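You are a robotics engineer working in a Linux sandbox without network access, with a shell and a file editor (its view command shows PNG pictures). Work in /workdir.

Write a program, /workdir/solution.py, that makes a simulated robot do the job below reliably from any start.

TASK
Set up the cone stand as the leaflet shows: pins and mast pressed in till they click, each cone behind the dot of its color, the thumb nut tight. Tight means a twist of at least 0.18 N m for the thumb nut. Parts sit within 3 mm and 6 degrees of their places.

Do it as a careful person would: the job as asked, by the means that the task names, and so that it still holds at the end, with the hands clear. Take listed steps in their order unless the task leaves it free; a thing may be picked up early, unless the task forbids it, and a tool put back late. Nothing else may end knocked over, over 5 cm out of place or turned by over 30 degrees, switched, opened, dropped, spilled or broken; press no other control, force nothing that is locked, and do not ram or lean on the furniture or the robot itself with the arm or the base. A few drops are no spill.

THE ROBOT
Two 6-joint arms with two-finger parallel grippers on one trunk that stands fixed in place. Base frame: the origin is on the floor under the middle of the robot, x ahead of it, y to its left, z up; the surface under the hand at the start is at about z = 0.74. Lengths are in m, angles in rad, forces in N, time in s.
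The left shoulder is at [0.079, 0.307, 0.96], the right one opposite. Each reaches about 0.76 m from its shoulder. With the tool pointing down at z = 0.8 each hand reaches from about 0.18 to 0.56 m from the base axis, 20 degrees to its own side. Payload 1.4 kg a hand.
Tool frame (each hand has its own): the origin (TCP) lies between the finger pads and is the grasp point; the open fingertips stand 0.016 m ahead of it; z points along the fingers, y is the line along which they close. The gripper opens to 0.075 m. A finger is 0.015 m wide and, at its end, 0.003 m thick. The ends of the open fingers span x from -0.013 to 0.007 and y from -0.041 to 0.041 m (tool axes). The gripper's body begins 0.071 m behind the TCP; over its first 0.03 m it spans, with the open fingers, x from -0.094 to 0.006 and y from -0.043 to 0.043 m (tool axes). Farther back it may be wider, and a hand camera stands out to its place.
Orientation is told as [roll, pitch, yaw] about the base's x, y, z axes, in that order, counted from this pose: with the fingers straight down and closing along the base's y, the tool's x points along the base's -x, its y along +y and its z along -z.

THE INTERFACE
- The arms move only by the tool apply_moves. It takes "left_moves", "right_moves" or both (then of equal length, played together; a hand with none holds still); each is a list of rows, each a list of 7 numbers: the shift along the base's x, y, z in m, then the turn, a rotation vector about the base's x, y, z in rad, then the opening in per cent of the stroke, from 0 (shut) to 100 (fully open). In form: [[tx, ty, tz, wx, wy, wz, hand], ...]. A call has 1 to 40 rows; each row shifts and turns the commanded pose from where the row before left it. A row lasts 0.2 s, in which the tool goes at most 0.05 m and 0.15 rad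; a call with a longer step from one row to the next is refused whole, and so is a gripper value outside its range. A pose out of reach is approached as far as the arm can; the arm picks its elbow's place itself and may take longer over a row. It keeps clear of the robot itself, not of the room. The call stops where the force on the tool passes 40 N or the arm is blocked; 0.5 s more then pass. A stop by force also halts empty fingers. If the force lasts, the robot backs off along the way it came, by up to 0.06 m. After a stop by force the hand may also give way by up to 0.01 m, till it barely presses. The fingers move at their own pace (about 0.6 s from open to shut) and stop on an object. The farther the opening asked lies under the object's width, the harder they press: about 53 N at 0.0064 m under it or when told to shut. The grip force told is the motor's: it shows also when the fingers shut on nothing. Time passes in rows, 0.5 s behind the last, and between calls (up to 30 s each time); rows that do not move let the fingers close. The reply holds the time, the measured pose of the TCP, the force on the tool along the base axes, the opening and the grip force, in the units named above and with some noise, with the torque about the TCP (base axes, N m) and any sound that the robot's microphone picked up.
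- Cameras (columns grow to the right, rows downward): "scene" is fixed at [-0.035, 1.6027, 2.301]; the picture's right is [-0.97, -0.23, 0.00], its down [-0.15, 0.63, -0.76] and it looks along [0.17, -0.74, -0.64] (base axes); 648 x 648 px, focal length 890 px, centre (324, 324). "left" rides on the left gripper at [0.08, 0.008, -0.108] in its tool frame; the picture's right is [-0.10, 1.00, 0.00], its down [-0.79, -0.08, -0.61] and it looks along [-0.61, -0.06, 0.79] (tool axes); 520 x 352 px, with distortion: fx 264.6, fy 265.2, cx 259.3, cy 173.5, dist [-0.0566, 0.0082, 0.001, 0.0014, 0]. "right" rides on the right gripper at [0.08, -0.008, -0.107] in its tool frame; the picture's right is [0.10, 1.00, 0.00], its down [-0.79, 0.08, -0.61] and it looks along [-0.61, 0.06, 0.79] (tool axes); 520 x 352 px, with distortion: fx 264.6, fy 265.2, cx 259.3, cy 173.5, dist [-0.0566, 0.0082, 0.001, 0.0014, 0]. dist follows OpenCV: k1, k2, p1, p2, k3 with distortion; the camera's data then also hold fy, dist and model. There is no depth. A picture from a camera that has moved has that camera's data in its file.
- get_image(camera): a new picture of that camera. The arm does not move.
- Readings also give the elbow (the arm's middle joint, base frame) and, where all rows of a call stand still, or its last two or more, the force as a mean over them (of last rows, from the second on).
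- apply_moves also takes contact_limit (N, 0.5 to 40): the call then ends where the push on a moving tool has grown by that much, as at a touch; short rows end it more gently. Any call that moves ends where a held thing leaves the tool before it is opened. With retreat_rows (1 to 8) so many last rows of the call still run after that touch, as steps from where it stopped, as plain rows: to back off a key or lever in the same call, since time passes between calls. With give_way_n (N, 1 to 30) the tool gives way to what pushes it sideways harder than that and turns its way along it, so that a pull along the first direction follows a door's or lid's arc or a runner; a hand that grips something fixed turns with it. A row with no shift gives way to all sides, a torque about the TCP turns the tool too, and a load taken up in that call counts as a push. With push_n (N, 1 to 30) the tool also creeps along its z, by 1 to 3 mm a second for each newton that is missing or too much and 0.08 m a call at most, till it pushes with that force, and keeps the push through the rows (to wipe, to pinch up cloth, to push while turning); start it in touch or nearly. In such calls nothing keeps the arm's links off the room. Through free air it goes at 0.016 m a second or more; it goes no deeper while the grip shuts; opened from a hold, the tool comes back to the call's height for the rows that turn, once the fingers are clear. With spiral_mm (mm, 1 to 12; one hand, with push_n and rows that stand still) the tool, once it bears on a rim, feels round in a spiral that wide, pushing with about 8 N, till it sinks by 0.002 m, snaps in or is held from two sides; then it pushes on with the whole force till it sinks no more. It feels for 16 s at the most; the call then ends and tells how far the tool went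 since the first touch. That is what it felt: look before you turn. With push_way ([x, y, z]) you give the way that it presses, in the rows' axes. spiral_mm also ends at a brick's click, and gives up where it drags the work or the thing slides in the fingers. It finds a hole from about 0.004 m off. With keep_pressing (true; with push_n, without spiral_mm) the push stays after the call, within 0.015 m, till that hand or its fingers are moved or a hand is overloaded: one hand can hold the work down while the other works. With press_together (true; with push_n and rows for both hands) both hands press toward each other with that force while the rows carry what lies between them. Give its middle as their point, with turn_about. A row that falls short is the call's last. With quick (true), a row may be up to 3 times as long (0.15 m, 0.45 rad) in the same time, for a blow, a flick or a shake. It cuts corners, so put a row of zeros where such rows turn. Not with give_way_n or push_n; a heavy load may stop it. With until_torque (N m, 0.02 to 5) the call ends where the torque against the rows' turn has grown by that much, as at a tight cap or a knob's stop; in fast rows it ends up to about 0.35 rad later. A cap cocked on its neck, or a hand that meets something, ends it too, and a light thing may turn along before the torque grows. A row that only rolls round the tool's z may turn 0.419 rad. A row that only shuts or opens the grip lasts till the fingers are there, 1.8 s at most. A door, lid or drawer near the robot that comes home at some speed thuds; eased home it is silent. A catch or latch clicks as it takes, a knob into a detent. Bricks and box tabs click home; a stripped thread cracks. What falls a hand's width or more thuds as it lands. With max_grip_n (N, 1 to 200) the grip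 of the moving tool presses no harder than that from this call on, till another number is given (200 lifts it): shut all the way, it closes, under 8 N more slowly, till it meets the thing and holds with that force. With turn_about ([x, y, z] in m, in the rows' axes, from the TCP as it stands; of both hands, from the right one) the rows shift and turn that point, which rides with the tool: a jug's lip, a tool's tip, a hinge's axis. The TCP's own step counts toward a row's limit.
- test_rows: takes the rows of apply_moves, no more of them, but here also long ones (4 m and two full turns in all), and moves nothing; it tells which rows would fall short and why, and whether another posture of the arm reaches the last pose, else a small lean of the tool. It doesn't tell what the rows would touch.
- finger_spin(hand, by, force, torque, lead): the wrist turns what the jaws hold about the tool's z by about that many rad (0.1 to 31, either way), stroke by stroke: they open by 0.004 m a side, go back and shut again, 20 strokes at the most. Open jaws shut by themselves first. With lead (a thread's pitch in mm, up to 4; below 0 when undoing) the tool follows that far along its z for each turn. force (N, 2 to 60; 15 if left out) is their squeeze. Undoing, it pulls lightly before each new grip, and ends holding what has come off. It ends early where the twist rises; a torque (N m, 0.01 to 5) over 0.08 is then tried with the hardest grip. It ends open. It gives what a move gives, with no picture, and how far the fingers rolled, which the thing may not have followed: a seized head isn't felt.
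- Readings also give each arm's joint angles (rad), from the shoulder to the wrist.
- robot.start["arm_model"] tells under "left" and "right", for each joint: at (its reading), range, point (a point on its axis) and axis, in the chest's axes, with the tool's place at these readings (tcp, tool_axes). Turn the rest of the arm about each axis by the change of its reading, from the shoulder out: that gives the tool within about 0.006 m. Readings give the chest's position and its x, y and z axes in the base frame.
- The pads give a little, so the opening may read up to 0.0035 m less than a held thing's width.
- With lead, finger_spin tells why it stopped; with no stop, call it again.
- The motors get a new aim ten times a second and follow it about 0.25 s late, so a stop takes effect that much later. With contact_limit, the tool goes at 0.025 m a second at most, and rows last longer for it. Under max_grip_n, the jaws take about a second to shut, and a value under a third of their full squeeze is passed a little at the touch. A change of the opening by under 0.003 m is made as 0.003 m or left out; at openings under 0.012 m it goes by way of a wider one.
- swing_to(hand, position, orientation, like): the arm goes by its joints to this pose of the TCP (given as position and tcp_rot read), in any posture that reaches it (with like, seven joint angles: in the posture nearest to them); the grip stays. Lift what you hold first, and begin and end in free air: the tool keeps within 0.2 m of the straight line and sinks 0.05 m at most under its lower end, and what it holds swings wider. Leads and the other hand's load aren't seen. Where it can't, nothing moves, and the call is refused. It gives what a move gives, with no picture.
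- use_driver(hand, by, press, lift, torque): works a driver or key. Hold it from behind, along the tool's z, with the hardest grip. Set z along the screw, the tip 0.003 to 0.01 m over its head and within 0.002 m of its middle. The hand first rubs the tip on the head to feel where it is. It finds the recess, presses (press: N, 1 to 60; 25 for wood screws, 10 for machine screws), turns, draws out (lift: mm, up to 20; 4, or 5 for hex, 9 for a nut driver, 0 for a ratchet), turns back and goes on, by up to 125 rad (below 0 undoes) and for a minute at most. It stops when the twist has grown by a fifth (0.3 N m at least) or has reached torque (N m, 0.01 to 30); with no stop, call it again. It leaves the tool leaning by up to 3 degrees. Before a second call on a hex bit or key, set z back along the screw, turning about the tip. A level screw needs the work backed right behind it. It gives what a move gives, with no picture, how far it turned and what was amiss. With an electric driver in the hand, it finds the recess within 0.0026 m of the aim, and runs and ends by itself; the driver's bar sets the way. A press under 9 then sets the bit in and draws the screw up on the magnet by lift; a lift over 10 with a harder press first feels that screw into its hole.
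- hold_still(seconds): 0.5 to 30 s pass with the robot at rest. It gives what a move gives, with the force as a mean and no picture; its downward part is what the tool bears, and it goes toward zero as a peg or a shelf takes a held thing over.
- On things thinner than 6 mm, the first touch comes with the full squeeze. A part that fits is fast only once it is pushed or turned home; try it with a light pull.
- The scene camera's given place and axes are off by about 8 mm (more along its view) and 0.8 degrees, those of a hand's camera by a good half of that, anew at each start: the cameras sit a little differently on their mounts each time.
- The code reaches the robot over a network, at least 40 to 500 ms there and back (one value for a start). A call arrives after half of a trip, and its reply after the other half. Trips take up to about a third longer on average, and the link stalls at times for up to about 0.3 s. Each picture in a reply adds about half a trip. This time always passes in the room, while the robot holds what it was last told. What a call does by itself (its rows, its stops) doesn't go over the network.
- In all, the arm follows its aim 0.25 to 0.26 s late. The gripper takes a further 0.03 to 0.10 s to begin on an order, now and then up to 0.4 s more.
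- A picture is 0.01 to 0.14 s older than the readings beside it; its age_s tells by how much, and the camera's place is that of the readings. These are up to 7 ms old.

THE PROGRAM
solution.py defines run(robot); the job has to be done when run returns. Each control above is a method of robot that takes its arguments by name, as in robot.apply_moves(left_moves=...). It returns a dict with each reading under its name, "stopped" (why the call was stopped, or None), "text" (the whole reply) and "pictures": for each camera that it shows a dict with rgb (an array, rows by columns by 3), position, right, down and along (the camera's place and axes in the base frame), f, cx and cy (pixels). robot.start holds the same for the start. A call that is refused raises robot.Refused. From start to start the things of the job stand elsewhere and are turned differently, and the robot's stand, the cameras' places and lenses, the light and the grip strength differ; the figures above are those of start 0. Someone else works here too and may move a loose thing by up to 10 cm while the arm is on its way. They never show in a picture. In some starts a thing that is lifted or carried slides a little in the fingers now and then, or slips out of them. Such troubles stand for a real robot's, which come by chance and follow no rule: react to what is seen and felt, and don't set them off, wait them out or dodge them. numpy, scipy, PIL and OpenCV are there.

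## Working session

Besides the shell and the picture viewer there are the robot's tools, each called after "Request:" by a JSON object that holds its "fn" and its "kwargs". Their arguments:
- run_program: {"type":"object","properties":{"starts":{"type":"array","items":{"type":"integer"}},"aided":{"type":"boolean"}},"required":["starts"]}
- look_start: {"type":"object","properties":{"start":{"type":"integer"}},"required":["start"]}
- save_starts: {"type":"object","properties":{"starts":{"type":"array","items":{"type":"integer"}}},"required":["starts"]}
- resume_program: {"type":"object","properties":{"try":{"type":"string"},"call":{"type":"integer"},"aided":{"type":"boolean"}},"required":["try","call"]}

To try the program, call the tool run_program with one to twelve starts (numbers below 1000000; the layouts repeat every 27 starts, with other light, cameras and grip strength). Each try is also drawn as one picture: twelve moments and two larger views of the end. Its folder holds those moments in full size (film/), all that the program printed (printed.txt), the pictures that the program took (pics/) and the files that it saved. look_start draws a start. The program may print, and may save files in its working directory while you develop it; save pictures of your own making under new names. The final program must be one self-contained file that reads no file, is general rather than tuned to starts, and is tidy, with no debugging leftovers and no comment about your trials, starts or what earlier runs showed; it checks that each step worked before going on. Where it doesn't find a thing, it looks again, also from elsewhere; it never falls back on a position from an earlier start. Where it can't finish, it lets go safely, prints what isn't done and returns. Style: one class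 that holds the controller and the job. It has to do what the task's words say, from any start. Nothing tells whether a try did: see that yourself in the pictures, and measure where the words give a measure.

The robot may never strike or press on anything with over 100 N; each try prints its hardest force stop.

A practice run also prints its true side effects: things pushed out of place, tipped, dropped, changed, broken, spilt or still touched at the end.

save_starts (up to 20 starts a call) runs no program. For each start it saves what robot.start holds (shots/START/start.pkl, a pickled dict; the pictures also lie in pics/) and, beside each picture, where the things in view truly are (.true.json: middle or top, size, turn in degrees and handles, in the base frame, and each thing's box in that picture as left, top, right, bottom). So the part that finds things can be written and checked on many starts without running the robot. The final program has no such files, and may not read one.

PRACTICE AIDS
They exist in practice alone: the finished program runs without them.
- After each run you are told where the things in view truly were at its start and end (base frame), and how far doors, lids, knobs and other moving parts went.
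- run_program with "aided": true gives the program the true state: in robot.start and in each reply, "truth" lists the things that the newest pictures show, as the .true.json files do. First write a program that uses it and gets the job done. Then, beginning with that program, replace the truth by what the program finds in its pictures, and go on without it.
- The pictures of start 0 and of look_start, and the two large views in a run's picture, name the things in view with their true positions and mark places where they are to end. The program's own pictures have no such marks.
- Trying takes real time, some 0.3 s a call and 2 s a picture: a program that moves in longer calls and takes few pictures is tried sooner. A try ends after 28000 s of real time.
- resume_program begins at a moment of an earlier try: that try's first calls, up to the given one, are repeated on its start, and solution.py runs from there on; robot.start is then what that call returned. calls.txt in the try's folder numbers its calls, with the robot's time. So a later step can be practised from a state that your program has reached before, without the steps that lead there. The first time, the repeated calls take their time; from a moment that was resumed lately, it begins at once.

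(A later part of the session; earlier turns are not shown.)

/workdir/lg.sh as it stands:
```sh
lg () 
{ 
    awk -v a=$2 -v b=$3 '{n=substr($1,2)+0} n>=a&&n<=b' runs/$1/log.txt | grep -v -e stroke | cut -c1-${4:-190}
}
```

Request:
{"fn": "run_program", "kwargs": {"starts": [283,285,289,310,312,316,339,343,272,273,274,275], "aided": false}}

```text
start 283: the program ran to its end; ended at 1618 s after 865 calls; force stops 1, the hardest at 40 N; side effects: none; picture: runs/042_start283/film.png
truly, at the start (base frame, m): cone stand base middle [0.551, -0.037, 0.762], turned -90.0 degrees; cone holder middle [0.527, 0.444, 0.76], turned -133.0 degrees; yellow thread cone middle [0.601, -0.415, 0.791], turned -90.0 degrees; cone holder middle [0.36, 0.337, 0.759], turned 109.0 degrees; green thread cone middle [0.511, -0.27, 0.791], turned -90.0 degrees; cone holder middle [0.667, 0.273, 0.759], turned -87.0 degrees; red thread cone middle [0.501, -0.405, 0.791], turned -90.0 degrees; cone holder middle [0.418, -0.113, 0.755], turned 131.0 degrees; blue thread cone middle [0.608, -0.275, 0.791], turned 167.0 degrees; thread guide bar middle [0.359, -0.323, 0.748], turned 89.0 degrees; spool pin middle [0.548, 0.379, 0.793], turned -101.0 degrees; spool pin middle [0.537, 0.32, 0.793], turned -101.0 degrees; spool pin middle [0.526, 0.261, 0.793], turned -101.0 degrees; spool pin middle [0.515, 0.202, 0.793], turned -101.0 degrees; square mast middle [0.616, 0.305, 0.843], turned -101.0 degrees; thumb nut middle [0.592, 0.208, 0.755], turned -101.0 degrees
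truly, at the end (base frame, m): cone stand base middle [0.41, -0.042, 0.762], turned -91.0 degrees; yellow thread cone middle [0.396, 0.065, 0.807], turned -34.0 degrees; green thread cone middle [0.396, -0.007, 0.807], turned -20.0 degrees; cone holder middle [0.392, -0.15, 0.776], turned -165.0 degrees; red thread cone middle [0.393, -0.078, 0.807], turned -2.0 degrees; blue thread cone middle [0.393, -0.15, 0.807], turned -136.0 degrees; thread guide bar middle [0.453, -0.043, 0.931], turned 93.0 degrees; square mast middle [0.453, -0.043, 0.856], turned -91.0 degrees; thumb nut middle [0.453, -0.043, 0.947], turned -138.0 degrees; cone stand thread parts board middle [0.516, -0.345, 0.744], turned -90.0 degrees; cone stand pin parts board middle [0.512, 0.294, 0.759], turned -101.0 degrees
Trouble: the holder has been moved.
The cone stand is set up.

start 285: the program ran to its end; ended at 1748 s after 912 calls; force stops 0; side effects: none; picture: runs/042_start285/film.png
truly, at the start (base frame, m): cone stand base middle [0.567, -0.076, 0.762], turned -88.0 degrees; cone holder middle [0.507, 0.468, 0.755], turned 81.0 degrees; yellow thread cone middle [0.62, -0.428, 0.791], turned 114.0 degrees; cone holder middle [0.463, 0.241, 0.763], turned -9.0 degrees; green thread cone middle [0.545, -0.318, 0.791], turned -93.0 degrees; cone holder middle [0.743, 0.249, 0.755], turned 92.0 degrees; red thread cone middle [0.527, -0.452, 0.791], turned -93.0 degrees; cone holder middle [0.471, 0.125, 0.763], turned -109.0 degrees; blue thread cone middle [0.638, -0.281, 0.791], turned 125.0 degrees; thread guide bar middle [0.433, -0.5, 0.756], turned 78.0 degrees; spool pin middle [0.536, 0.325, 0.793], turned -90.0 degrees; spool pin middle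 [0.536, 0.265, 0.793], turned -90.0 degrees; spool pin middle [0.536, 0.205, 0.793], turned -90.0 degrees; spool pin middle [0.536, 0.145, 0.793], turned -90.0 degrees; square mast middle [0.616, 0.265, 0.843], turned -90.0 degrees; thumb nut middle [0.594, 0.164, 0.755], turned 119.0 degrees
truly, at the end (base frame, m): cone stand base middle [0.403, -0.082, 0.762], turned -89.0 degrees; cone holder middle [0.386, 0.026, 0.776], turned 56.0 degrees; yellow thread cone middle [0.387, 0.026, 0.807], turned 177.0 degrees; green thread cone middle [0.387, -0.048, 0.807], turned 24.0 degrees; red thread cone middle [0.39, -0.119, 0.807], turned -18.0 degrees; cone holder middle [0.386, -0.046, 0.776], turned -106.0 degrees; blue thread cone middle [0.391, -0.191, 0.807], turned -180.0 degrees; thread guide bar middle [0.446, -0.081, 0.931], turned -86.0 degrees; square mast middle [0.446, -0.081, 0.856], turned -179.0 degrees; thumb nut middle [0.446, -0.081, 0.947], turned 81.0 degrees; cone stand thread parts board middle [0.545, -0.393, 0.744], turned -93.0 degrees
Trouble: there is no room to take the holder that way.
The cone stand is set up.

start 289: the program ran to its end; ended at 1853 s after 963 calls; force stops 0; side effects: none; picture: runs/042_start289/film.png
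truly, at the start (base frame, m): cone stand base middle [0.57, -0.073, 0.762], turned -93.0 degrees; cone holder middle [0.452, 0.162, 0.763], turned -156.0 degrees; yellow thread cone middle [0.559, -0.44, 0.791], turned 42.0 degrees; cone holder middle [0.702, 0.04, 0.755], turned 145.0 degrees; green thread cone middle [0.472, -0.281, 0.791], turned -164.0 degrees; cone holder middle [0.37, -0.006, 0.755], turned 85.0 degrees; red thread cone middle [0.477, -0.463, 0.791], turned -88.0 degrees; cone holder middle [0.382, -0.165, 0.755], turned -70.0 degrees; blue thread cone middle [0.563, -0.308, 0.791], turned -110.0 degrees; thread guide bar middle [0.378, -0.454, 0.756], turned -90.0 degrees; spool pin middle [0.536, 0.325, 0.793], turned -90.0 degrees; spool pin middle [0.536, 0.265, 0.793], turned -90.0 degrees; spool pin middle [0.536, 0.205, 0.793], turned -90.0 degrees; spool pin middle [0.536, 0.145, 0.793], turned -90.0 degrees; square mast middle [0.616, 0.265, 0.843], turned -90.0 degrees; thumb nut middle [0.611, 0.165, 0.755], turned -90.0 degrees
truly, at the end (base frame, m): cone stand base middle [0.403, -0.073, 0.762], turned -94.0 degrees; cone holder middle [0.385, -0.109, 0.776], turned 174.0 degrees; yellow thread cone middle [0.394, 0.035, 0.807], turned 99.0 degrees; cone holder middle [0.38, -0.18, 0.776], turned 101.0 degrees; green thread cone middle [0.39, -0.037, 0.807], turned -92.0 degrees; cone holder middle [0.39, -0.037, 0.776], turned 99.0 degrees; red thread cone middle [0.384, -0.11, 0.807], turned -3.0 degrees; cone holder middle [0.394, 0.035, 0.776], turned -47.0 degrees; blue thread cone middle [0.38, -0.18, 0.807], turned -60.0 degrees; thread guide bar middle [0.445, -0.076, 0.931], turned 90.0 degrees; spool pin middle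 [0.389, -0.036, 0.79], turned -140.0 degrees; spool pin middle [0.394, 0.036, 0.79], turned -133.0 degrees; spool pin middle [0.379, -0.18, 0.79], turned -125.0 degrees; spool pin middle [0.384, -0.108, 0.79], turned -127.0 degrees; square mast middle [0.445, -0.076, 0.856], turned 176.0 degrees; thumb nut middle [0.445, -0.076, 0.947], turned -120.0 degrees
The cone stand is set up.

start 310: the program ran to its end; ended at 1519 s after 820 calls; force stops 1, the hardest at 40 N; side effects: none; picture: runs/042_start310/film.png
truly, at the start (base frame, m): cone stand base middle [0.551, -0.037, 0.762], turned -90.0 degrees; cone holder middle [0.527, 0.444, 0.76], turned -133.0 degrees; yellow thread cone middle [0.601, -0.415, 0.791], turned -90.0 degrees; cone holder middle [0.36, 0.337, 0.759], turned 109.0 degrees; green thread cone middle [0.511, -0.27, 0.791], turned -90.0 degrees; cone holder middle [0.667, 0.273, 0.759], turned -87.0 degrees; red thread cone middle [0.501, -0.405, 0.791], turned -90.0 degrees; cone holder middle [0.418, -0.113, 0.755], turned 131.0 degrees; blue thread cone middle [0.608, -0.275, 0.791], turned 167.0 degrees; thread guide bar middle [0.359, -0.323, 0.748], turned 89.0 degrees; spool pin middle [0.548, 0.379, 0.793], turned -101.0 degrees; spool pin middle [0.537, 0.32, 0.793], turned -101.0 degrees; spool pin middle [0.526, 0.261, 0.793], turned -101.0 degrees; spool pin middle [0.515, 0.202, 0.793], turned -101.0 degrees; square mast middle [0.616, 0.305, 0.843], turned -101.0 degrees; thumb nut middle [0.592, 0.208, 0.755], turned -101.0 degrees
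truly, at the end (base frame, m): cone stand base middle [0.413, -0.043, 0.762], turned -91.0 degrees; yellow thread cone middle [0.401, 0.064, 0.807], turned -31.0 degrees; green thread cone middle [0.4, -0.007, 0.807], turned -17.0 degrees; red thread cone middle [0.397, -0.079, 0.807], turned -4.0 degrees; blue thread cone middle [0.397, -0.152, 0.807], turned -136.0 degrees; thread guide bar middle [0.456, -0.044, 0.931], turned 92.0 degrees; square mast middle [0.456, -0.044, 0.856], turned 179.0 degrees; thumb nut middle [0.456, -0.044, 0.947], turned -138.0 degrees; cone stand thread parts board middle [0.516, -0.345, 0.744], turned -90.0 degrees; cone stand pin parts board middle [0.511, 0.294, 0.759], turned -101.0 degrees
Trouble: the holder has been moved.
The cone stand is set up.

start 312: the program ran to its end; ended at 1199 s after 599 calls; force stops 0; side effects: none; picture: runs/042_start312/film.png
truly, at the start (base frame, m): cone stand base middle [0.567, -0.076, 0.762], turned -88.0 degrees; cone holder middle [0.507, 0.468, 0.755], turned 81.0 degrees; yellow thread cone middle [0.62, -0.428, 0.791], turned 114.0 degrees; cone holder middle [0.463, 0.241, 0.763], turned -9.0 degrees; green thread cone middle [0.545, -0.318, 0.791], turned -93.0 degrees; cone holder middle [0.743, 0.249, 0.755], turned 92.0 degrees; red thread cone middle [0.527, -0.452, 0.791], turned -93.0 degrees; cone holder middle [0.471, 0.125, 0.763], turned -109.0 degrees; blue thread cone middle [0.638, -0.281, 0.791], turned 125.0 degrees; thread guide bar middle [0.433, -0.5, 0.756], turned 78.0 degrees; spool pin middle [0.536, 0.325, 0.793], turned -90.0 degrees; spool pin middle [0.536, 0.265, 0.793], turned -90.0 degrees; spool pin middle [0.536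, 0.205, 0.793], turned -90.0 degrees; spool pin middle [0.536, 0.145, 0.793], turned -90.0 degrees; square mast middle [0.616, 0.265, 0.843], turned -90.0 degrees; thumb nut middle [0.594, 0.164, 0.755], turned 119.0 degrees
truly, at the end (base frame, m): cone stand base middle [0.405, -0.079, 0.762], turned -89.0 degrees; cone holder middle [0.388, 0.029, 0.776], turned -4.0 degrees; yellow thread cone middle [0.62, -0.428, 0.791], turned 114.0 degrees; cone holder middle [0.39, -0.115, 0.776], turned -50.0 degrees; green thread cone middle [0.545, -0.318, 0.791], turned -93.0 degrees; cone holder middle [0.448, -0.12, 0.782], turned -35.0 degrees; red thread cone middle [0.527, -0.452, 0.791], turned -93.0 degrees; cone holder middle [0.389, -0.043, 0.776], turned -167.0 degrees; blue thread cone middle [0.638, -0.281, 0.791], turned 125.0 degrees; thread guide bar middle [0.433, -0.5, 0.756], turned 78.0 degrees; spool pin middle [0.388, -0.043, 0.79], turned -144.0 degrees; spool pin middle [0.39, -0.115, 0.79], turned -159.0 degrees; spool pin middle [0.39, -0.187, 0.79], turned -135.0 degrees; spool pin middle [0.387, 0.029, 0.79], turned -119.0 degrees; square mast middle [0.448, -0.078, 0.857], turned 180.0 degrees; thumb nut middle [0.594, 0.164, 0.755], turned 119.0 degrees
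Trouble: the holder has been moved.
Trouble: there is no room to take the holder that way.
Trouble: a pose is out of the left arm's reach.
Trouble: the holder has left the fingers.
Trouble: the holder is not where it was.
Trouble: the holder is not where it was.
Trouble: there is no way to take the holder.
Trouble: the holder is not where it was.
Trouble: there is no room to take the holder that way.
Giving up: a step keeps failing.
Not fitted: holder, cone, cone, cone, cone, mast, bar, nut

start 316: the program ran to its end; ended at 1600 s after 948 calls; force stops 1, the hardest at 40 N; side effects: none; picture: runs/042_start316/film.png
truly, at the start (base frame, m): cone stand base middle [0.57, -0.073, 0.762], turned -93.0 degrees; cone holder middle [0.452, 0.162, 0.763], turned -156.0 degrees; yellow thread cone middle [0.559, -0.44, 0.791], turned 42.0 degrees; cone holder middle [0.702, 0.04, 0.755], turned 145.0 degrees; green thread cone middle [0.472, -0.281, 0.791], turned -164.0 degrees; cone holder middle [0.37, -0.006, 0.755], turned 85.0 degrees; red thread cone middle [0.477, -0.463, 0.791], turned -88.0 degrees; cone holder middle [0.382, -0.165, 0.755], turned -70.0 degrees; blue thread cone middle [0.563, -0.308, 0.791], turned -110.0 degrees; thread guide bar middle [0.378, -0.454, 0.756], turned -90.0 degrees; spool pin middle [0.536, 0.325, 0.793], turned -90.0 degrees; spool pin middle [0.536, 0.265, 0.793], turned -90.0 degrees; spool pin middle [0.536, 0.205, 0.793], turned -90.0 degrees; spool pin middle [0.536, 0.145, 0.793], turned -90.0 degrees; square mast middle [0.616, 0.265, 0.843], turned -90.0 degrees; thumb nut middle [0.611, 0.165, 0.755], turned -90.0 degrees
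truly, at the end (base frame, m): cone stand base middle [0.403, -0.074, 0.762], turned -94.0 degrees; cone holder middle [0.39, -0.037, 0.776], turned -174.0 degrees; yellow thread cone middle [0.397, 0.035, 0.807], turned 98.0 degrees; green thread cone middle [0.391, -0.037, 0.807], turned -97.0 degrees; cone holder middle [0.396, 0.035, 0.776], turned 110.0 degrees; red thread cone middle [0.385, -0.109, 0.807], turned -2.0 degrees; blue thread cone middle [0.381, -0.181, 0.807], turned -47.0 degrees; thread guide bar middle [0.446, -0.077, 0.931], turned 85.0 degrees; square mast middle [0.446, -0.077, 0.856], turned 175.0 degrees; thumb nut middle [0.446, -0.077, 0.947], turned -135.0 degrees; cone stand thread parts board middle [0.489, -0.403, 0.744], turned -88.0 degrees
Trouble: there is no room to take the holder that way.
Trouble: the holder is not where it was.
Trouble: the holder is not where it was.
The cone stand is set up.

start 339: the program ran to its end; ended at 974 s after 526 calls; force stops 0; side effects: none; picture: runs/042_start339/film.png
truly, at the start (base frame, m): cone stand base middle [0.567, -0.076, 0.762], turned -88.0 degrees; cone holder middle [0.507, 0.468, 0.755], turned 81.0 degrees; yellow thread cone middle [0.62, -0.428, 0.791], turned 114.0 degrees; cone holder middle [0.463, 0.241, 0.763], turned -9.0 degrees; green thread cone middle [0.545, -0.318, 0.791], turned -93.0 degrees; cone holder middle [0.743, 0.249, 0.755], turned 92.0 degrees; red thread cone middle [0.527, -0.452, 0.791], turned -93.0 degrees; cone holder middle [0.471, 0.125, 0.763], turned -109.0 degrees; blue thread cone middle [0.638, -0.281, 0.791], turned 125.0 degrees; thread guide bar middle [0.433, -0.5, 0.756], turned 78.0 degrees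; spool pin middle [0.536, 0.325, 0.793], turned -90.0 degrees; spool pin middle [0.536, 0.265, 0.793], turned -90.0 degrees; spool pin middle [0.536, 0.205, 0.793], turned -90.0 degrees; spool pin middle [0.536, 0.145, 0.793], turned -90.0 degrees; square mast middle [0.616, 0.265, 0.843], turned -90.0 degrees; thumb nut middle [0.594, 0.164, 0.755], turned 119.0 degrees
truly, at the end (base frame, m): cone stand base middle [0.403, -0.08, 0.762], turned -89.0 degrees; cone holder middle [0.384, 0.028, 0.776], turned 55.0 degrees; yellow thread cone middle [0.62, -0.428, 0.791], turned 114.0 degrees; cone holder middle [0.388, -0.116, 0.776], turned -50.0 degrees; green thread cone middle [0.545, -0.318, 0.791], turned -93.0 degrees; cone holder middle [0.753, 0.245, 0.755], turned 99.0 degrees; red thread cone middle [0.527, -0.452, 0.791], turned -93.0 degrees; cone holder middle [0.386, -0.045, 0.776], turned -91.0 degrees; blue thread cone middle [0.638, -0.281, 0.791], turned 125.0 degrees; thread guide bar middle [0.433, -0.5, 0.756], turned 78.0 degrees; spool pin middle [0.389, -0.188, 0.79], turned -148.0 degrees; spool pin middle [0.387, -0.116, 0.79], turned -134.0 degrees; spool pin middle [0.384, 0.028, 0.79], turned -124.0 degrees; spool pin middle [0.386, -0.045, 0.79], turned -114.0 degrees; square mast middle [0.445, -0.079, 0.857], turned -179.0 degrees; thumb nut middle [0.594, 0.164, 0.755], turned 119.0 degrees
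Trouble: there is no room to take the holder that way.
Trouble: the holder is not where it was.
Trouble: there is no room to take the holder that way.
Trouble: the holder has been moved.
Trouble: there is no room to take the holder that way.
Trouble: the holder has been moved.
Trouble: the holder has been moved.
Trouble: the holder has been moved.
Giving up: a step keeps failing.
Not fitted: holder, cone, cone, cone, cone, mast, bar, nut

start 343: the program ran to its end; ended at 1823 s after 1051 calls; force stops 0; side effects: none; picture: runs/042_start343/film.png
truly, at the start (base frame, m): cone stand base middle [0.57, -0.073, 0.762], turned -93.0 degrees; cone holder middle [0.452, 0.162, 0.763], turned -156.0 degrees; yellow thread cone middle [0.559, -0.44, 0.791], turned 42.0 degrees; cone holder middle [0.702, 0.04, 0.755], turned 145.0 degrees; green thread cone middle [0.472, -0.281, 0.791], turned -164.0 degrees; cone holder middle [0.37, -0.006, 0.755], turned 85.0 degrees; red thread cone middle [0.477, -0.463, 0.791], turned -88.0 degrees; cone holder middle [0.382, -0.165, 0.755], turned -70.0 degrees; blue thread cone middle [0.563, -0.308, 0.791], turned -110.0 degrees; thread guide bar middle [0.378, -0.454, 0.756], turned -90.0 degrees; spool pin middle [0.536, 0.325, 0.793], turned -90.0 degrees; spool pin middle [0.536, 0.265, 0.793], turned -90.0 degrees; spool pin middle [0.536, 0.205, 0.793], turned -90.0 degrees; spool pin middle [0.536, 0.145, 0.793], turned -90.0 degrees; square mast middle [0.616, 0.265, 0.843], turned -90.0 degrees; thumb nut middle [0.611, 0.165, 0.755], turned -90.0 degrees
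truly, at the end (base frame, m): cone stand base middle [0.405, -0.075, 0.762], turned -93.0 degrees; yellow thread cone middle [0.394, 0.033, 0.807], turned 91.0 degrees; green thread cone middle [0.391, -0.037, 0.807], turned -102.0 degrees; red thread cone middle [0.388, -0.111, 0.807], turned -3.0 degrees; cone holder middle [0.395, 0.034, 0.776], turned -35.0 degrees; blue thread cone middle [0.383, -0.182, 0.807], turned -52.0 degrees; thread guide bar middle [0.448, -0.077, 0.931], turned 88.0 degrees; square mast middle [0.448, -0.078, 0.856], turned 176.0 degrees; thumb nut middle [0.448, -0.078, 0.947], turned -150.0 degrees; cone stand thread parts board middle [0.489, -0.403, 0.744], turned -88.0 degrees
Trouble: the holder is not where it was.
Trouble: the holder is not where it was.
Trouble: the holder is not where it was.
Trouble: there is no room to take the holder that way.
Trouble: the holder is not where it was.
Trouble: the holder does not show in the fingers.
The cone stand is set up.

start 272: the program ran to its end; ended at 1283 s after 724 calls; force stops 0; side effects: none; picture: runs/042_start272/film.png
truly, at the start (base frame, m): cone stand base middle [0.432, 0.064, 0.762], turned -84.0 degrees; cone holder middle [0.332, 0.592, 0.755], turned 135.0 degrees; yellow thread cone middle [0.521, -0.329, 0.791], turned -73.0 degrees; cone holder middle [0.467, 0.538, 0.76], turned -71.0 degrees; green thread cone middle [0.411, -0.17, 0.791], turned -90.0 degrees; cone holder middle [0.286, 0.162, 0.755], turned -144.0 degrees; red thread cone middle [0.401, -0.305, 0.791], turned -90.0 degrees; cone holder middle [0.375, 0.323, 0.763], turned -14.0 degrees; blue thread cone middle [0.489, -0.147, 0.791], turned -118.0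 degrees; thread guide bar middle [0.275, -0.132, 0.755], turned -81.0 degrees; spool pin middle [0.436, 0.475, 0.793], turned -90.0 degrees; spool pin middle [0.436, 0.415, 0.793], turned -90.0 degrees; spool pin middle [0.436, 0.355, 0.793], turned -90.0 degrees; spool pin middle [0.436, 0.295, 0.793], turned -90.0 degrees; square mast middle [0.516, 0.415, 0.843], turned -90.0 degrees; thumb nut middle [0.511, 0.315, 0.755], turned -90.0 degrees
truly, at the end (base frame, m): cone stand base middle [0.432, 0.064, 0.762], turned -84.0 degrees; cone holder middle [0.405, 0.169, 0.776], turned 77.0 degrees; yellow thread cone middle [0.405, 0.168, 0.807], turned -34.0 degrees; cone holder middle [0.413, 0.098, 0.776], turned 172.0 degrees; green thread cone middle [0.414, 0.098, 0.807], turned -39.0 degrees; red thread cone middle [0.421, 0.028, 0.807], turned -27.0 degrees; blue thread cone middle [0.429, -0.044, 0.807], turned -47.0 degrees; thread guide bar middle [0.475, 0.069, 0.931], turned -84.0 degrees; square mast middle [0.475, 0.069, 0.856], turned -83.0 degrees; thumb nut middle [0.475, 0.069, 0.947], turned -135.0 degrees; cone stand pin parts board middle [0.416, 0.385, 0.759], turned -90.0 degrees; cone stand thread parts board middle [0.416, -0.245, 0.744], turned -90.0 degrees
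The cone stand is set up.

start 273: the program ran to its end; ended at 1604 s after 800 calls; force stops 0; side effects: none; picture: runs/042_start273/film.png
truly, at the start (base frame, m): cone stand base middle [0.406, -0.08, 0.762], turned -90.0 degrees; cone holder middle [0.299, 0.413, 0.76], turned 101.0 degrees; yellow thread cone middle [0.44, -0.484, 0.791], turned 39.0 degrees; cone holder middle [0.378, 0.391, 0.761], turned -92.0 degrees; green thread cone middle [0.372, -0.338, 0.791], turned -20.0 degrees; cone holder middle [0.26, 0.312, 0.763], turned -64.0 degrees; red thread cone middle [0.35, -0.455, 0.791], turned -90.0 degrees; cone holder middle [0.242, -0.029, 0.755], turned -20.0 degrees; blue thread cone middle [0.461, -0.333, 0.791], turned -23.0 degrees; thread guide bar middle [0.328, -0.249, 0.752], turned -180.0 degrees; spool pin middle [0.41, 0.333, 0.793], turned -99.0 degrees; spool pin middle [0.401, 0.273, 0.793], turned -99.0 degrees; spool pin middle [0.392, 0.214, 0.793], turned -99.0 degrees; spool pin middle [0.383, 0.155, 0.793], turned -99.0 degrees; square mast middle [0.48, 0.261, 0.843], turned -99.0 degrees; thumb nut middle [0.474, 0.145, 0.755], turned 129.0 degrees
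truly, at the end (base frame, m): cone stand base middle [0.406, -0.08, 0.762], turned -90.0 degrees; cone holder middle [0.39, -0.116, 0.776], turned -32.0 degrees; yellow thread cone middle [0.391, 0.028, 0.807], turned 119.0 degrees; green thread cone middle [0.39, -0.045, 0.807], turned 74.0 degrees; red thread cone middle [0.391, -0.117, 0.807], turned 12.0 degrees; cone holder middle [0.39, -0.188, 0.776], turned -77.0 degrees; blue thread cone middle [0.389, -0.188, 0.807], turned 51.0 degrees; thread guide bar middle [0.449, -0.08, 0.931], turned -86.0 degrees; square mast middle [0.449, -0.08, 0.856], turned -180.0 degrees; thumb nut middle [0.449, -0.08, 0.947], turned 87.0 degrees; cone stand thread parts board middle [0.365, -0.395, 0.744], turned -90.0 degrees; cone stand pin parts board middle [0.377, 0.247, 0.759], turned -99.0 degrees
Trouble: the bar has left the fingers.
The cone stand is set up.

start 274: the program ran to its end; ended at 1408 s after 843 calls; force stops 0; side effects: none; picture: runs/042_start274/film.png
truly, at the start (base frame, m): cone stand base middle [0.404, 0.061, 0.762], turned -88.0 degrees; cone holder middle [0.225, 0.417, 0.762], turned 111.0 degrees; yellow thread cone middle [0.485, -0.32, 0.791], turned -89.0 degrees; cone holder middle [0.263, 0.011, 0.755], turned -118.0 degrees; green thread cone middle [0.394, -0.165, 0.791], turned 23.0 degrees; cone holder middle [0.21, 0.331, 0.759], turned -92.0 degrees; red thread cone middle [0.385, -0.312, 0.791], turned -89.0 degrees; cone holder middle [0.288, 0.602, 0.755], turned -48.0 degrees; blue thread cone middle [0.476, -0.186, 0.791], turned 6.0 degrees; thread guide bar middle [0.293, -0.321, 0.756], turned 98.0 degrees; spool pin middle [0.386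, 0.475, 0.793], turned -90.0 degrees; spool pin middle [0.386, 0.415, 0.793], turned -90.0 degrees; spool pin middle [0.386, 0.355, 0.793], turned -90.0 degrees; spool pin middle [0.386, 0.295, 0.793], turned -90.0 degrees; square mast middle [0.466, 0.415, 0.843], turned -90.0 degrees; thumb nut middle [0.461, 0.315, 0.755], turned -90.0 degrees
truly, at the end (base frame, m): cone stand base middle [0.404, 0.061, 0.762], turned -88.0 degrees; cone holder middle [0.387, 0.096, 0.776], turned 22.0 degrees; yellow thread cone middle [0.384, 0.168, 0.807], turned -46.0 degrees; green thread cone middle [0.388, 0.095, 0.807], turned 70.0 degrees; cone holder middle [0.39, 0.024, 0.776], turned 166.0 degrees; red thread cone middle [0.39, 0.024, 0.807], turned -16.0 degrees; blue thread cone middle [0.391, -0.049, 0.807], turned 66.0 degrees; thread guide bar middle [0.447, 0.062, 0.931], turned -83.0 degrees; spool pin middle [0.392, -0.048, 0.79], turned -148.0 degrees; square mast middle [0.447, 0.062, 0.856], turned -87.0 degrees; thumb nut middle [0.447, 0.062, 0.947], turned -131.0 degrees; cone stand pin parts board middle [0.366, 0.385, 0.759], turned -90.0 degrees; cone stand thread parts board middle [0.399, -0.251, 0.744], turned -89.0 degrees; doll quilt middle [0.591, -0.482, 0.759], its own corners [[0.567, -0.524, 0.741], [0.502, -0.471, 0.741], [0.723, -0.482, 0.741], [0.675, -0.597, 0.741]], 26% lying open
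The cone stand is set up.

start 275: the program ran to its end; ended at 1702 s after 901 calls; force stops 0; side effects: none; picture: runs/042_start275/film.png
truly, at the start (base frame, m): cone stand base middle [0.417, -0.027, 0.762], turned -93.0 degrees; cone holder middle [0.285, 0.28, 0.763], turned 42.0 degrees; yellow thread cone middle [0.436, -0.424, 0.791], turned -92.0 degrees; cone holder middle [0.277, 0.204, 0.763], turned -177.0 degrees; green thread cone middle [0.35, -0.277, 0.791], turned -92.0 degrees; cone holder middle [0.218, 0.396, 0.76], turned -2.0 degrees; red thread cone middle [0.336, -0.411, 0.791], turned -92.0 degrees; cone holder middle [0.63, 0.249, 0.755], turned -13.0 degrees; blue thread cone middle [0.462, -0.247, 0.791], turned -156.0 degrees; thread guide bar middle [0.238, -0.242, 0.756], turned -91.0 degrees; spool pin middle [0.386, 0.375, 0.793], turned -90.0 degrees; spool pin middle [0.386, 0.315, 0.793], turned -90.0 degrees; spool pin middle [0.386, 0.255, 0.793], turned -90.0 degrees; spool pin middle [0.386, 0.195, 0.793], turned -90.0 degrees; square mast middle [0.466, 0.315, 0.843], turned -90.0 degrees; thumb nut middle [0.451, 0.202, 0.755], turned 149.0 degrees
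truly, at the end (base frame, m): cone stand base middle [0.417, -0.027, 0.762], turned -93.0 degrees; yellow thread cone middle [0.408, 0.081, 0.807], turned -71.0 degrees; green thread cone middle [0.403, 0.01, 0.807], turned -33.0 degrees; cone holder middle [0.399, -0.062, 0.776], turned -129.0 degrees; red thread cone middle [0.399, -0.062, 0.807], turned -7.0 degrees; cone holder middle [0.396, -0.134, 0.776], turned -60.0 degrees; blue thread cone middle [0.395, -0.134, 0.807], turned 141.0 degrees; thread guide bar middle [0.46, -0.029, 0.931], turned -89.0 degrees; square mast middle [0.46, -0.029, 0.856], turned -93.0 degrees; thumb nut middle [0.46, -0.029, 0.947], turned 105.0 degrees; cone stand thread parts board middle [0.353, -0.352, 0.744], turned -92.0 degrees; cone stand pin parts board middle [0.366, 0.285, 0.759], turned -90.0 degrees
The cone stand is set up.
```

```bash
cd /workdir; python3 sm.py '042_*' | cut -c1-260
```

```text
== 042_start272
   pinL25@65:m5p1 pinL25@101:m4p1 pinL25@136:m4p1 pinL25@169:m5p1 holdL12@212:m4p1 holdR20@245:m4p1 holdL12@278:m4p1 holdL12@311:m4p1 coneR42@341:m4p1 coneR30@372:m4p1 coneR23@404:m4p1 coneR15@434:m4p1 mastL18@466:m5p1 barL23@511:m6p1 nutL20@555:m6p1w60 end t 
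== 042_start273
   pinL25@65:m5p1 pinL25@105:m4p1 pinL25@141:m5p1 pinR32@179:m4p1 holdL28@219:m4p1 holdL12@252:m5p1 holdL12@290:m4p1 holdR12@323:m4p1 coneR15@355:m4p1 coneR15@387:m4p1 coneR15@420:m4p1 coneR15@451:m4p1 mastL43@483:m5p1 barL-8@532:m3p0>ground barR30@555:m0p0 
   !566 t1088 (the bar has left the fingers) [fit_next, take, slide, follow, check_hold]
   barR30@591:m5p1 nutL38@632:m5p1 nutR26@665:m0p0w57 end t 1597
== 042_start274
   pinL25@65:m5p1 pinL25@107:m5p1 pinL25@147:m4p1 pinL25@181:m4p1 holdR12@218:m4p1 holdL12@249:m4p1 holdL-18@281:m3p0>ground holdL12@302:m4p1 holdL-26@333:m4p0>ground holdL12@356:m6p1 coneR36@398:m4p1 coneR23@435:m4p1 coneR15@472:m4p1 coneR15@502:m4p1 mastL18@
== 042_start275
   pinL25@65:m19p7 pinL25@187:m5p1 pinL25@224:m5p1 pinL25@265:m4p1 holdL35@301:m4p1 holdL12@335:m4p1 holdL12@368:m4p1 holdL-18@402:m3p0>ground holdR12@424:m5p1 coneR23@463:m4p1 coneR15@495:m4p1 coneR15@526:m4p1 coneR15@558:m4p1 mastL31@590:m6p1 barL20@651:m3p0
== 042_start283
   holdL28@65:m3p0>ground sockR41@86:m0p0 pinL32@111:m4p1 pinL25@148:m6p1 pinL25@193:m4p1 pinL25@232:m5p1 holdL20@275:m5p1 holdL12@310:m4p1 holdL12@343:m5p1 holdL54@379:m0p0 
   !385 t698 (the holder has been moved) [fit_next, take, hold, grasp, grasp, sight, check_surroundings]
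   holdL50@398:m3p0>ground holdL28@419:m4p1 coneR30@453:m4p1 coneR15@487:m4p1 coneR15@517:m4p1 coneR30@549:m4p1 mastL31@578:m7p1 barR23@642:m6p1 nutL32@691:m6p1 nutR32@733:m0p0w56 end t 1611
== 042_start285
   sockR35@65:m0p0 pinL38@90:m6p1 pinR18@139:m0p0 pinL25@159:m4p1 pinL25@198:m6p1 pinL25@247:m5p1 holdL28@287:m4p1 holdL12@316:m4p1 holdL12@347:m4p1 mastL43@380:m14p4 holdL50@489:m0p0 
   !493 t952 (there is no room to take the holder that way) [fit_next, take, hold, grasp, grasp, sight]
   holdL50@501:m3p0>ground holdR46@524:m4p1 coneR30@558:m4p1 coneR15@591:m4p1 coneR30@623:m5p1 coneR30@658:m4p1 mastR18@688:m0p0 barR23@707:m4p1 nutL38@741:m5p1 nutR26@777:m0p0w57 end t 1742
== 042_start289
   holdL28@67:m3p0>ground holdL12@88:m3p0>ground sockR41@108:m0p0 pinL32@136:m6p1 pinL25@185:m15p7 pinL25@287:m5p1 pinL25@328:m5p1 holdL20@365:m5p1 holdL12@405:m4p1 holdL12@438:m4p1 holdL50@471:m4p0>ground holdL35@496:m4p1 coneR23@527:m4p1 coneR15@563:m4p1 con
== 042_start310
   holdL28@65:m0p0 
   !70 t138 (the holder has been moved) [fit_next, bring_base_near, take, hold, grasp, grasp, sight, check_surroundings]
   holdL12@84:m3p0>ground sockR41@105:m0p0 pinL32@130:m5p1 pinL25@170:m4p1 pinL25@208:m5p1 pinL25@251:m4p1 holdL20@287:m4p1 holdL12@320:m4p1 holdL12@353:m5p1 holdL46@388:m4p1 coneR30@419:m4p1 coneR15@454:m5p1 coneR15@488:m5p1 coneR30@522:m4p1 mastL37@552:m4p1 
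== 042_start312
   sockR35@65:m0p0 pinL38@91:m7p2 pinR18@137:m0p0 pinL25@156:m4p1 pinL25@192:m5p1 pinL25@235:m5p1 holdL28@275:m5p1 holdL12@312:m0p0 
   !318 t583 (the holder has been moved) [fit_next, take, hold, grasp, grasp, sight, check_surroundings]
   holdL12@331:m4p1 holdL12@363:m5p1 mastL43@398:m5p1 holdL50@442:m0p0 
   !446 t831 (there is no room to take the holder that way) [fit_next, take, hold, grasp, grasp, sight]
   holdL50@454:m2p0>ground 
   !468 t868 ("a pose is out of the left arms reach") [fit_next, deliver, deliver, insert, line_up, hover, stroke, joints_for]
   <477 heard: thud | stopped in row 32 (left> +hold@475:m0p0 
   !477 t897 (the holder has left the fingers) [fit_next, deliver, deliver, travel, follow, check_hold]
   holdR3@503:m0p0 
   !506 t964 (the holder is not where it was) [fit_next, take, hold, grasp, grasp, sight]
   holdR3@520:m0p0 
   !523 t1009 (the holder is not where it was) [fit_next, take, hold, grasp, grasp, sight]
   
   !540 t1038 (there is no way to take the holder) [fit_next, take]
   holdR-10@552:m0p0 
   !555 t1092 (the holder is not where it was) [fit_next, take, hold, grasp, grasp, sight]
   holdR35@593:m0p0 
   !597 t1192 (there is no room to take the holder that way) [fit_next, take, hold, grasp, grasp, sight]
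   end t 1192
== 042_start316
   holdL12@67:m3p0>ground holdR12@87:m3p0>ground sockR41@110:m0p0 pinL32@135:m10p4 pinR18@203:m0p0 pinL25@220:m5p1 pinL25@261:m4p1 pinL25@295:m4p1 holdL12@330:m5p1 holdL12@365:m4p1 holdR12@397:m5p1 holdL46@433:m0p0 
   !438 t700 (there is no room to take the holder that way) [fit_next, take, hold, grasp, grasp, sight]
   holdL46@446:m0p0 
   !453 t729 (the holder is not where it was) [fit_next, take, hold, grasp, grasp, sight]
   holdL46@467:m0p0 
   !475 t776 (the holder is not where it was) [fit_next, take, hold, grasp, grasp, sight]
   holdL50@489:m3p0>ground holdL35@511:m5p1 coneR23@543:m4p1 coneR15@574:m5p1 coneR15@608:m4p1 coneR23@638:m4p1 mastL37@668:m5p1 barR23@718:m9p2 nutL38@781:m5p1w61 end t 1592
== 042_start339
   sockR35@65:m0p0 pinL38@93:m5p1 pinL25@137:m4p1 pinL25@173:m5p1 pinL25@217:m5p1 holdL28@258:m4p1 holdL12@290:m4p1 holdL12@322:m5p1 mastL43@356:m5p1 holdL50@403:m0p0 
   !407 t748 (there is no room to take the holder that way) [fit_next, take, hold, grasp, grasp, sight]
   holdL50@415:m0p0 
   !422 t776 (the holder is not where it was) [fit_next, take, hold, grasp, grasp, sight]
   holdL54@435:m0p0 
   !438 t809 (there is no room to take the holder that way) [fit_next, take, hold, grasp, grasp, sight]
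   holdL50@446:m0p0 
   !453 t836 (the holder has been moved) [fit_next, take, hold, grasp, grasp, sight, check_surroundings]
   holdL46@466:m0p0 
   !469 t869 (there is no room to take the holder that way) [fit_next, take, hold, grasp, grasp, sight]
   holdL50@477:m0p0 
   !484 t896 (the holder has been moved) [fit_next, take, hold, grasp, grasp, sight, check_surroundings]
   holdL50@497:m0p0 
   !504 t932 (the holder has been moved) [fit_next, take, hold, grasp, grasp, sight, check_surroundings]
   holdL50@517:m0p0 
   !524 t968 (the holder has been moved) [fit_next, take, hold, grasp, grasp, sight, check_surroundings]
   end t 968
== 042_start343
   holdL28@67:m3p0>ground holdL12@89:m3p0>ground sockR41@110:m0p0 pinL32@139:m19p4 pinL25@255:m6p1 pinL25@302:m5p1 pinL25@339:m5p1 holdL20@380:m4p1 holdL12@415:m4p1 holdL12@447:m4p1 holdL50@481:m0p0 
   !489 t807 (the holder is not where it was) [fit_next, take, hold, grasp, grasp, sight]
   holdL50@503:m0p0 
   !511 t853 (the holder is not where it was) [fit_next, take, hold, grasp, grasp, sight]
   holdL46@525:m0p0 
   !533 t900 (the holder is not where it was) [fit_next, take, hold, grasp, grasp, sight]
   holdL50@547:m0p0 
   !551 t944 (there is no room to take the holder that way) [fit_next, take, hold, grasp, grasp, sight]
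   holdL46@559:m0p0 
   !566 t973 (the holder is not where it was) [fit_next, take, hold, grasp, grasp, sight]
   holdL50@580:m1p0 
   !591 t1024 (the holder does not show in the fingers) [fit_next, take, measure, measure]
   +hold@598:m5p2 coneR23@634:m4p1 coneR15@667:m4p1 coneR15@699:m4p1 coneR23@731:m4p1 mastL37@763:m6p1 barR30@821:m5p1 nutL38@862:m5p1w68 end t 1816
```

```bash
cd /workdir; . ./lg.sh; lg 042_start339 400 526 200
```

```text
[403 t730] confirm mast [0.75, 0.97] [-0.5  0.5 -2.5  0.1  0.2 -4.4]
[403 t730]   placed False 
[403 t730] checkpoint 09_holder call 403 cpu 131
[403 t730] GRASP holder  left az 105 lean 50 follow 1 roll -9 past 0 ease 0.18 [722.7 257.2 738.5] yaw -89.8 tilt 2.3
[407 t748]   fit sight holder 0.99 d [18.9 -5.8 -3.1] z 735.5 tilt 1.6
[407 t748] TROUBLE RuntimeError('there is no room to take the holder that way') ['fit_next:2520', 'take:2125', 'hold:2114', 'grasp:2669', 'grasp:2089', 'sight:2165']
[407 t748] recover
[415 t761] GRASP holder  left az 105 lean 50 follow 1 roll -24 past 0 ease 0.05 [741.6 251.3 735.5] yaw -88.7 tilt 1.6
[418 t772]   fit sight holder 1.00 d [-0.2 -1.3 -0.8] z 734.7 tilt 1.3
[420 t774]   fit sight holder 0.93 d [-1.8 -2.7 -0.6] z 734.0 tilt 1.4
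[422 t776]   fit sight holder 0.35 d [ 5.2 -0.9 -1.6] z 732.4 tilt 4.0
[422 t776] TROUBLE RuntimeError('the holder is not where it was') ['fit_next:2520', 'take:2125', 'hold:2114', 'grasp:2669', 'grasp:2093', 'sight:2163']
[422 t776] recover
[435 t798]   fit find_lost holder 0.98 d [15.6 -2.8  0.5] z 740.5 tilt 1.8
[435 t798] GRASP holder  left az 60 lean 54 follow 1 roll 9 past 0 ease 0.06 [739.6 249.2 740.5] yaw -90.2 tilt 1.8
[438 t809]   fit sight holder 0.99 d [ 5.3 -5.8 -5. ] z 735.5 tilt 0.6
[438 t809] TROUBLE RuntimeError('there is no room to take the holder that way') ['fit_next:2520', 'take:2125', 'hold:2114', 'grasp:2669', 'grasp:2089', 'sight:2165']
[438 t809] recover
[446 t822] GRASP holder  left az 60 lean 50 follow 1 roll 24 past 0 ease 0.04 [745.  243.4 735.5] yaw -89.6 tilt 0.6
[449 t832]   fit sight holder 1.00 d [ 1.1  3.3 -0.5] z 735.0 tilt 0.3
[451 t834]   fit sight holder 0.95 d [-1.  -3.3 -1.5] z 733.4 tilt 0.7
[453 t836]   fit check_surroundings holder 0.16 d [-8.8 -9.2  1.4] z 734.8 tilt 2.5
[453 t836] TROUBLE RuntimeError('the holder has been moved') ['fit_next:2520', 'take:2125', 'hold:2114', 'grasp:2669', 'grasp:2093', 'sight:2156', 'check_surroundings:1716']
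[453 t836] recover
[466 t857]   fit find_lost holder 0.95 d [13.3 -2.5 -0.1] z 739.9 tilt 1.4
[466 t857] GRASP holder  left az 120 lean 46 follow 1 roll -24 past 0 ease 0.03 [741.3 249.5 739.9] yaw -90.1 tilt 1.4
[469 t869]   fit sight holder 0.98 d [ 5.1 -3.4 -4.8] z 735.1 tilt 1.1
[469 t869] TROUBLE RuntimeError('there is no room to take the holder that way') ['fit_next:2520', 'take:2125', 'hold:2114', 'grasp:2669', 'grasp:2089', 'sight:2165']
[469 t869] recover
[477 t882] GRASP holder  left az 105 lean 50 follow 1 roll -24 past 0 ease 0.01 [746.4 246.1 735.1] yaw -89.4 tilt 1.1
[480 t892]   fit sight holder 0.99 d [0.1 2.1 0.3] z 735.4 tilt 1.2
[482 t894]   fit sight holder 0.94 d [-0.5 -4.7 -1.9] z 733.5 tilt 1.3
[484 t896]   fit check_surroundings holder 0.12 d [12.9 10.   1.5] z 735.0 tilt 5.4
[484 t896] TROUBLE RuntimeError('the holder has been moved') ['fit_next:2520', 'take:2125', 'hold:2114', 'grasp:2669', 'grasp:2093', 'sight:2156', 'check_surroundings:1716']
[484 t896] recover
[497 t917]   fit find_lost holder 0.97 d [13.7 -5.4  0. ] z 740.0 tilt 1.6
[497 t917] GRASP holder  left az 60 lean 50 follow 1 roll 24 past 0 ease 0.01 [741.7 246.6 740. ] yaw -90.2 tilt 1.6
[500 t928]   fit sight holder 0.98 d [ 3.9 -2.8 -4.4] z 735.6 tilt 0.5
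[502 t930]   fit sight holder 0.96 d [ 0.4 -1.3 -1.5] z 734.1 tilt 0.8
[504 t932]   fit check_surroundings holder 0.15 d [-9.7 -9.  -0. ] z 734.1 tilt 2.5
[504 t932] TROUBLE RuntimeError('the holder has been moved') ['fit_next:2520', 'take:2125', 'hold:2114', 'grasp:2669', 'grasp:2093', 'sight:2156', 'check_surroundings:1716']
[504 t932] recover
[517 t953]   fit find_lost holder 0.96 d [14.  -4.7 -0.2] z 739.8 tilt 2.3
[517 t953] GRASP holder  left az 45 lean 50 follow 1 roll 24 past -5 ease 0.01 [742.  247.3 739.8] yaw -90.2 tilt 2.3
[520 t963]   fit sight holder 0.98 d [ 3.  -4.8 -5.4] z 734.4 tilt 1.5
[522 t966]   fit sight holder 0.94 d [ 1.2 -0.2 -0.6] z 733.9 tilt 1.3
[524 t968]   fit check_surroundings holder 0.17 d [  5.7 -14.9   1.2] z 735.0 tilt 2.9
[524 t968] TROUBLE RuntimeError('the holder has been moved') ['fit_next:2520', 'take:2125', 'hold:2114', 'grasp:2669', 'grasp:2093', 'sight:2156', 'check_surroundings:1716']
[524 t968] checkpoint 10_holder call 524 cpu 183
```

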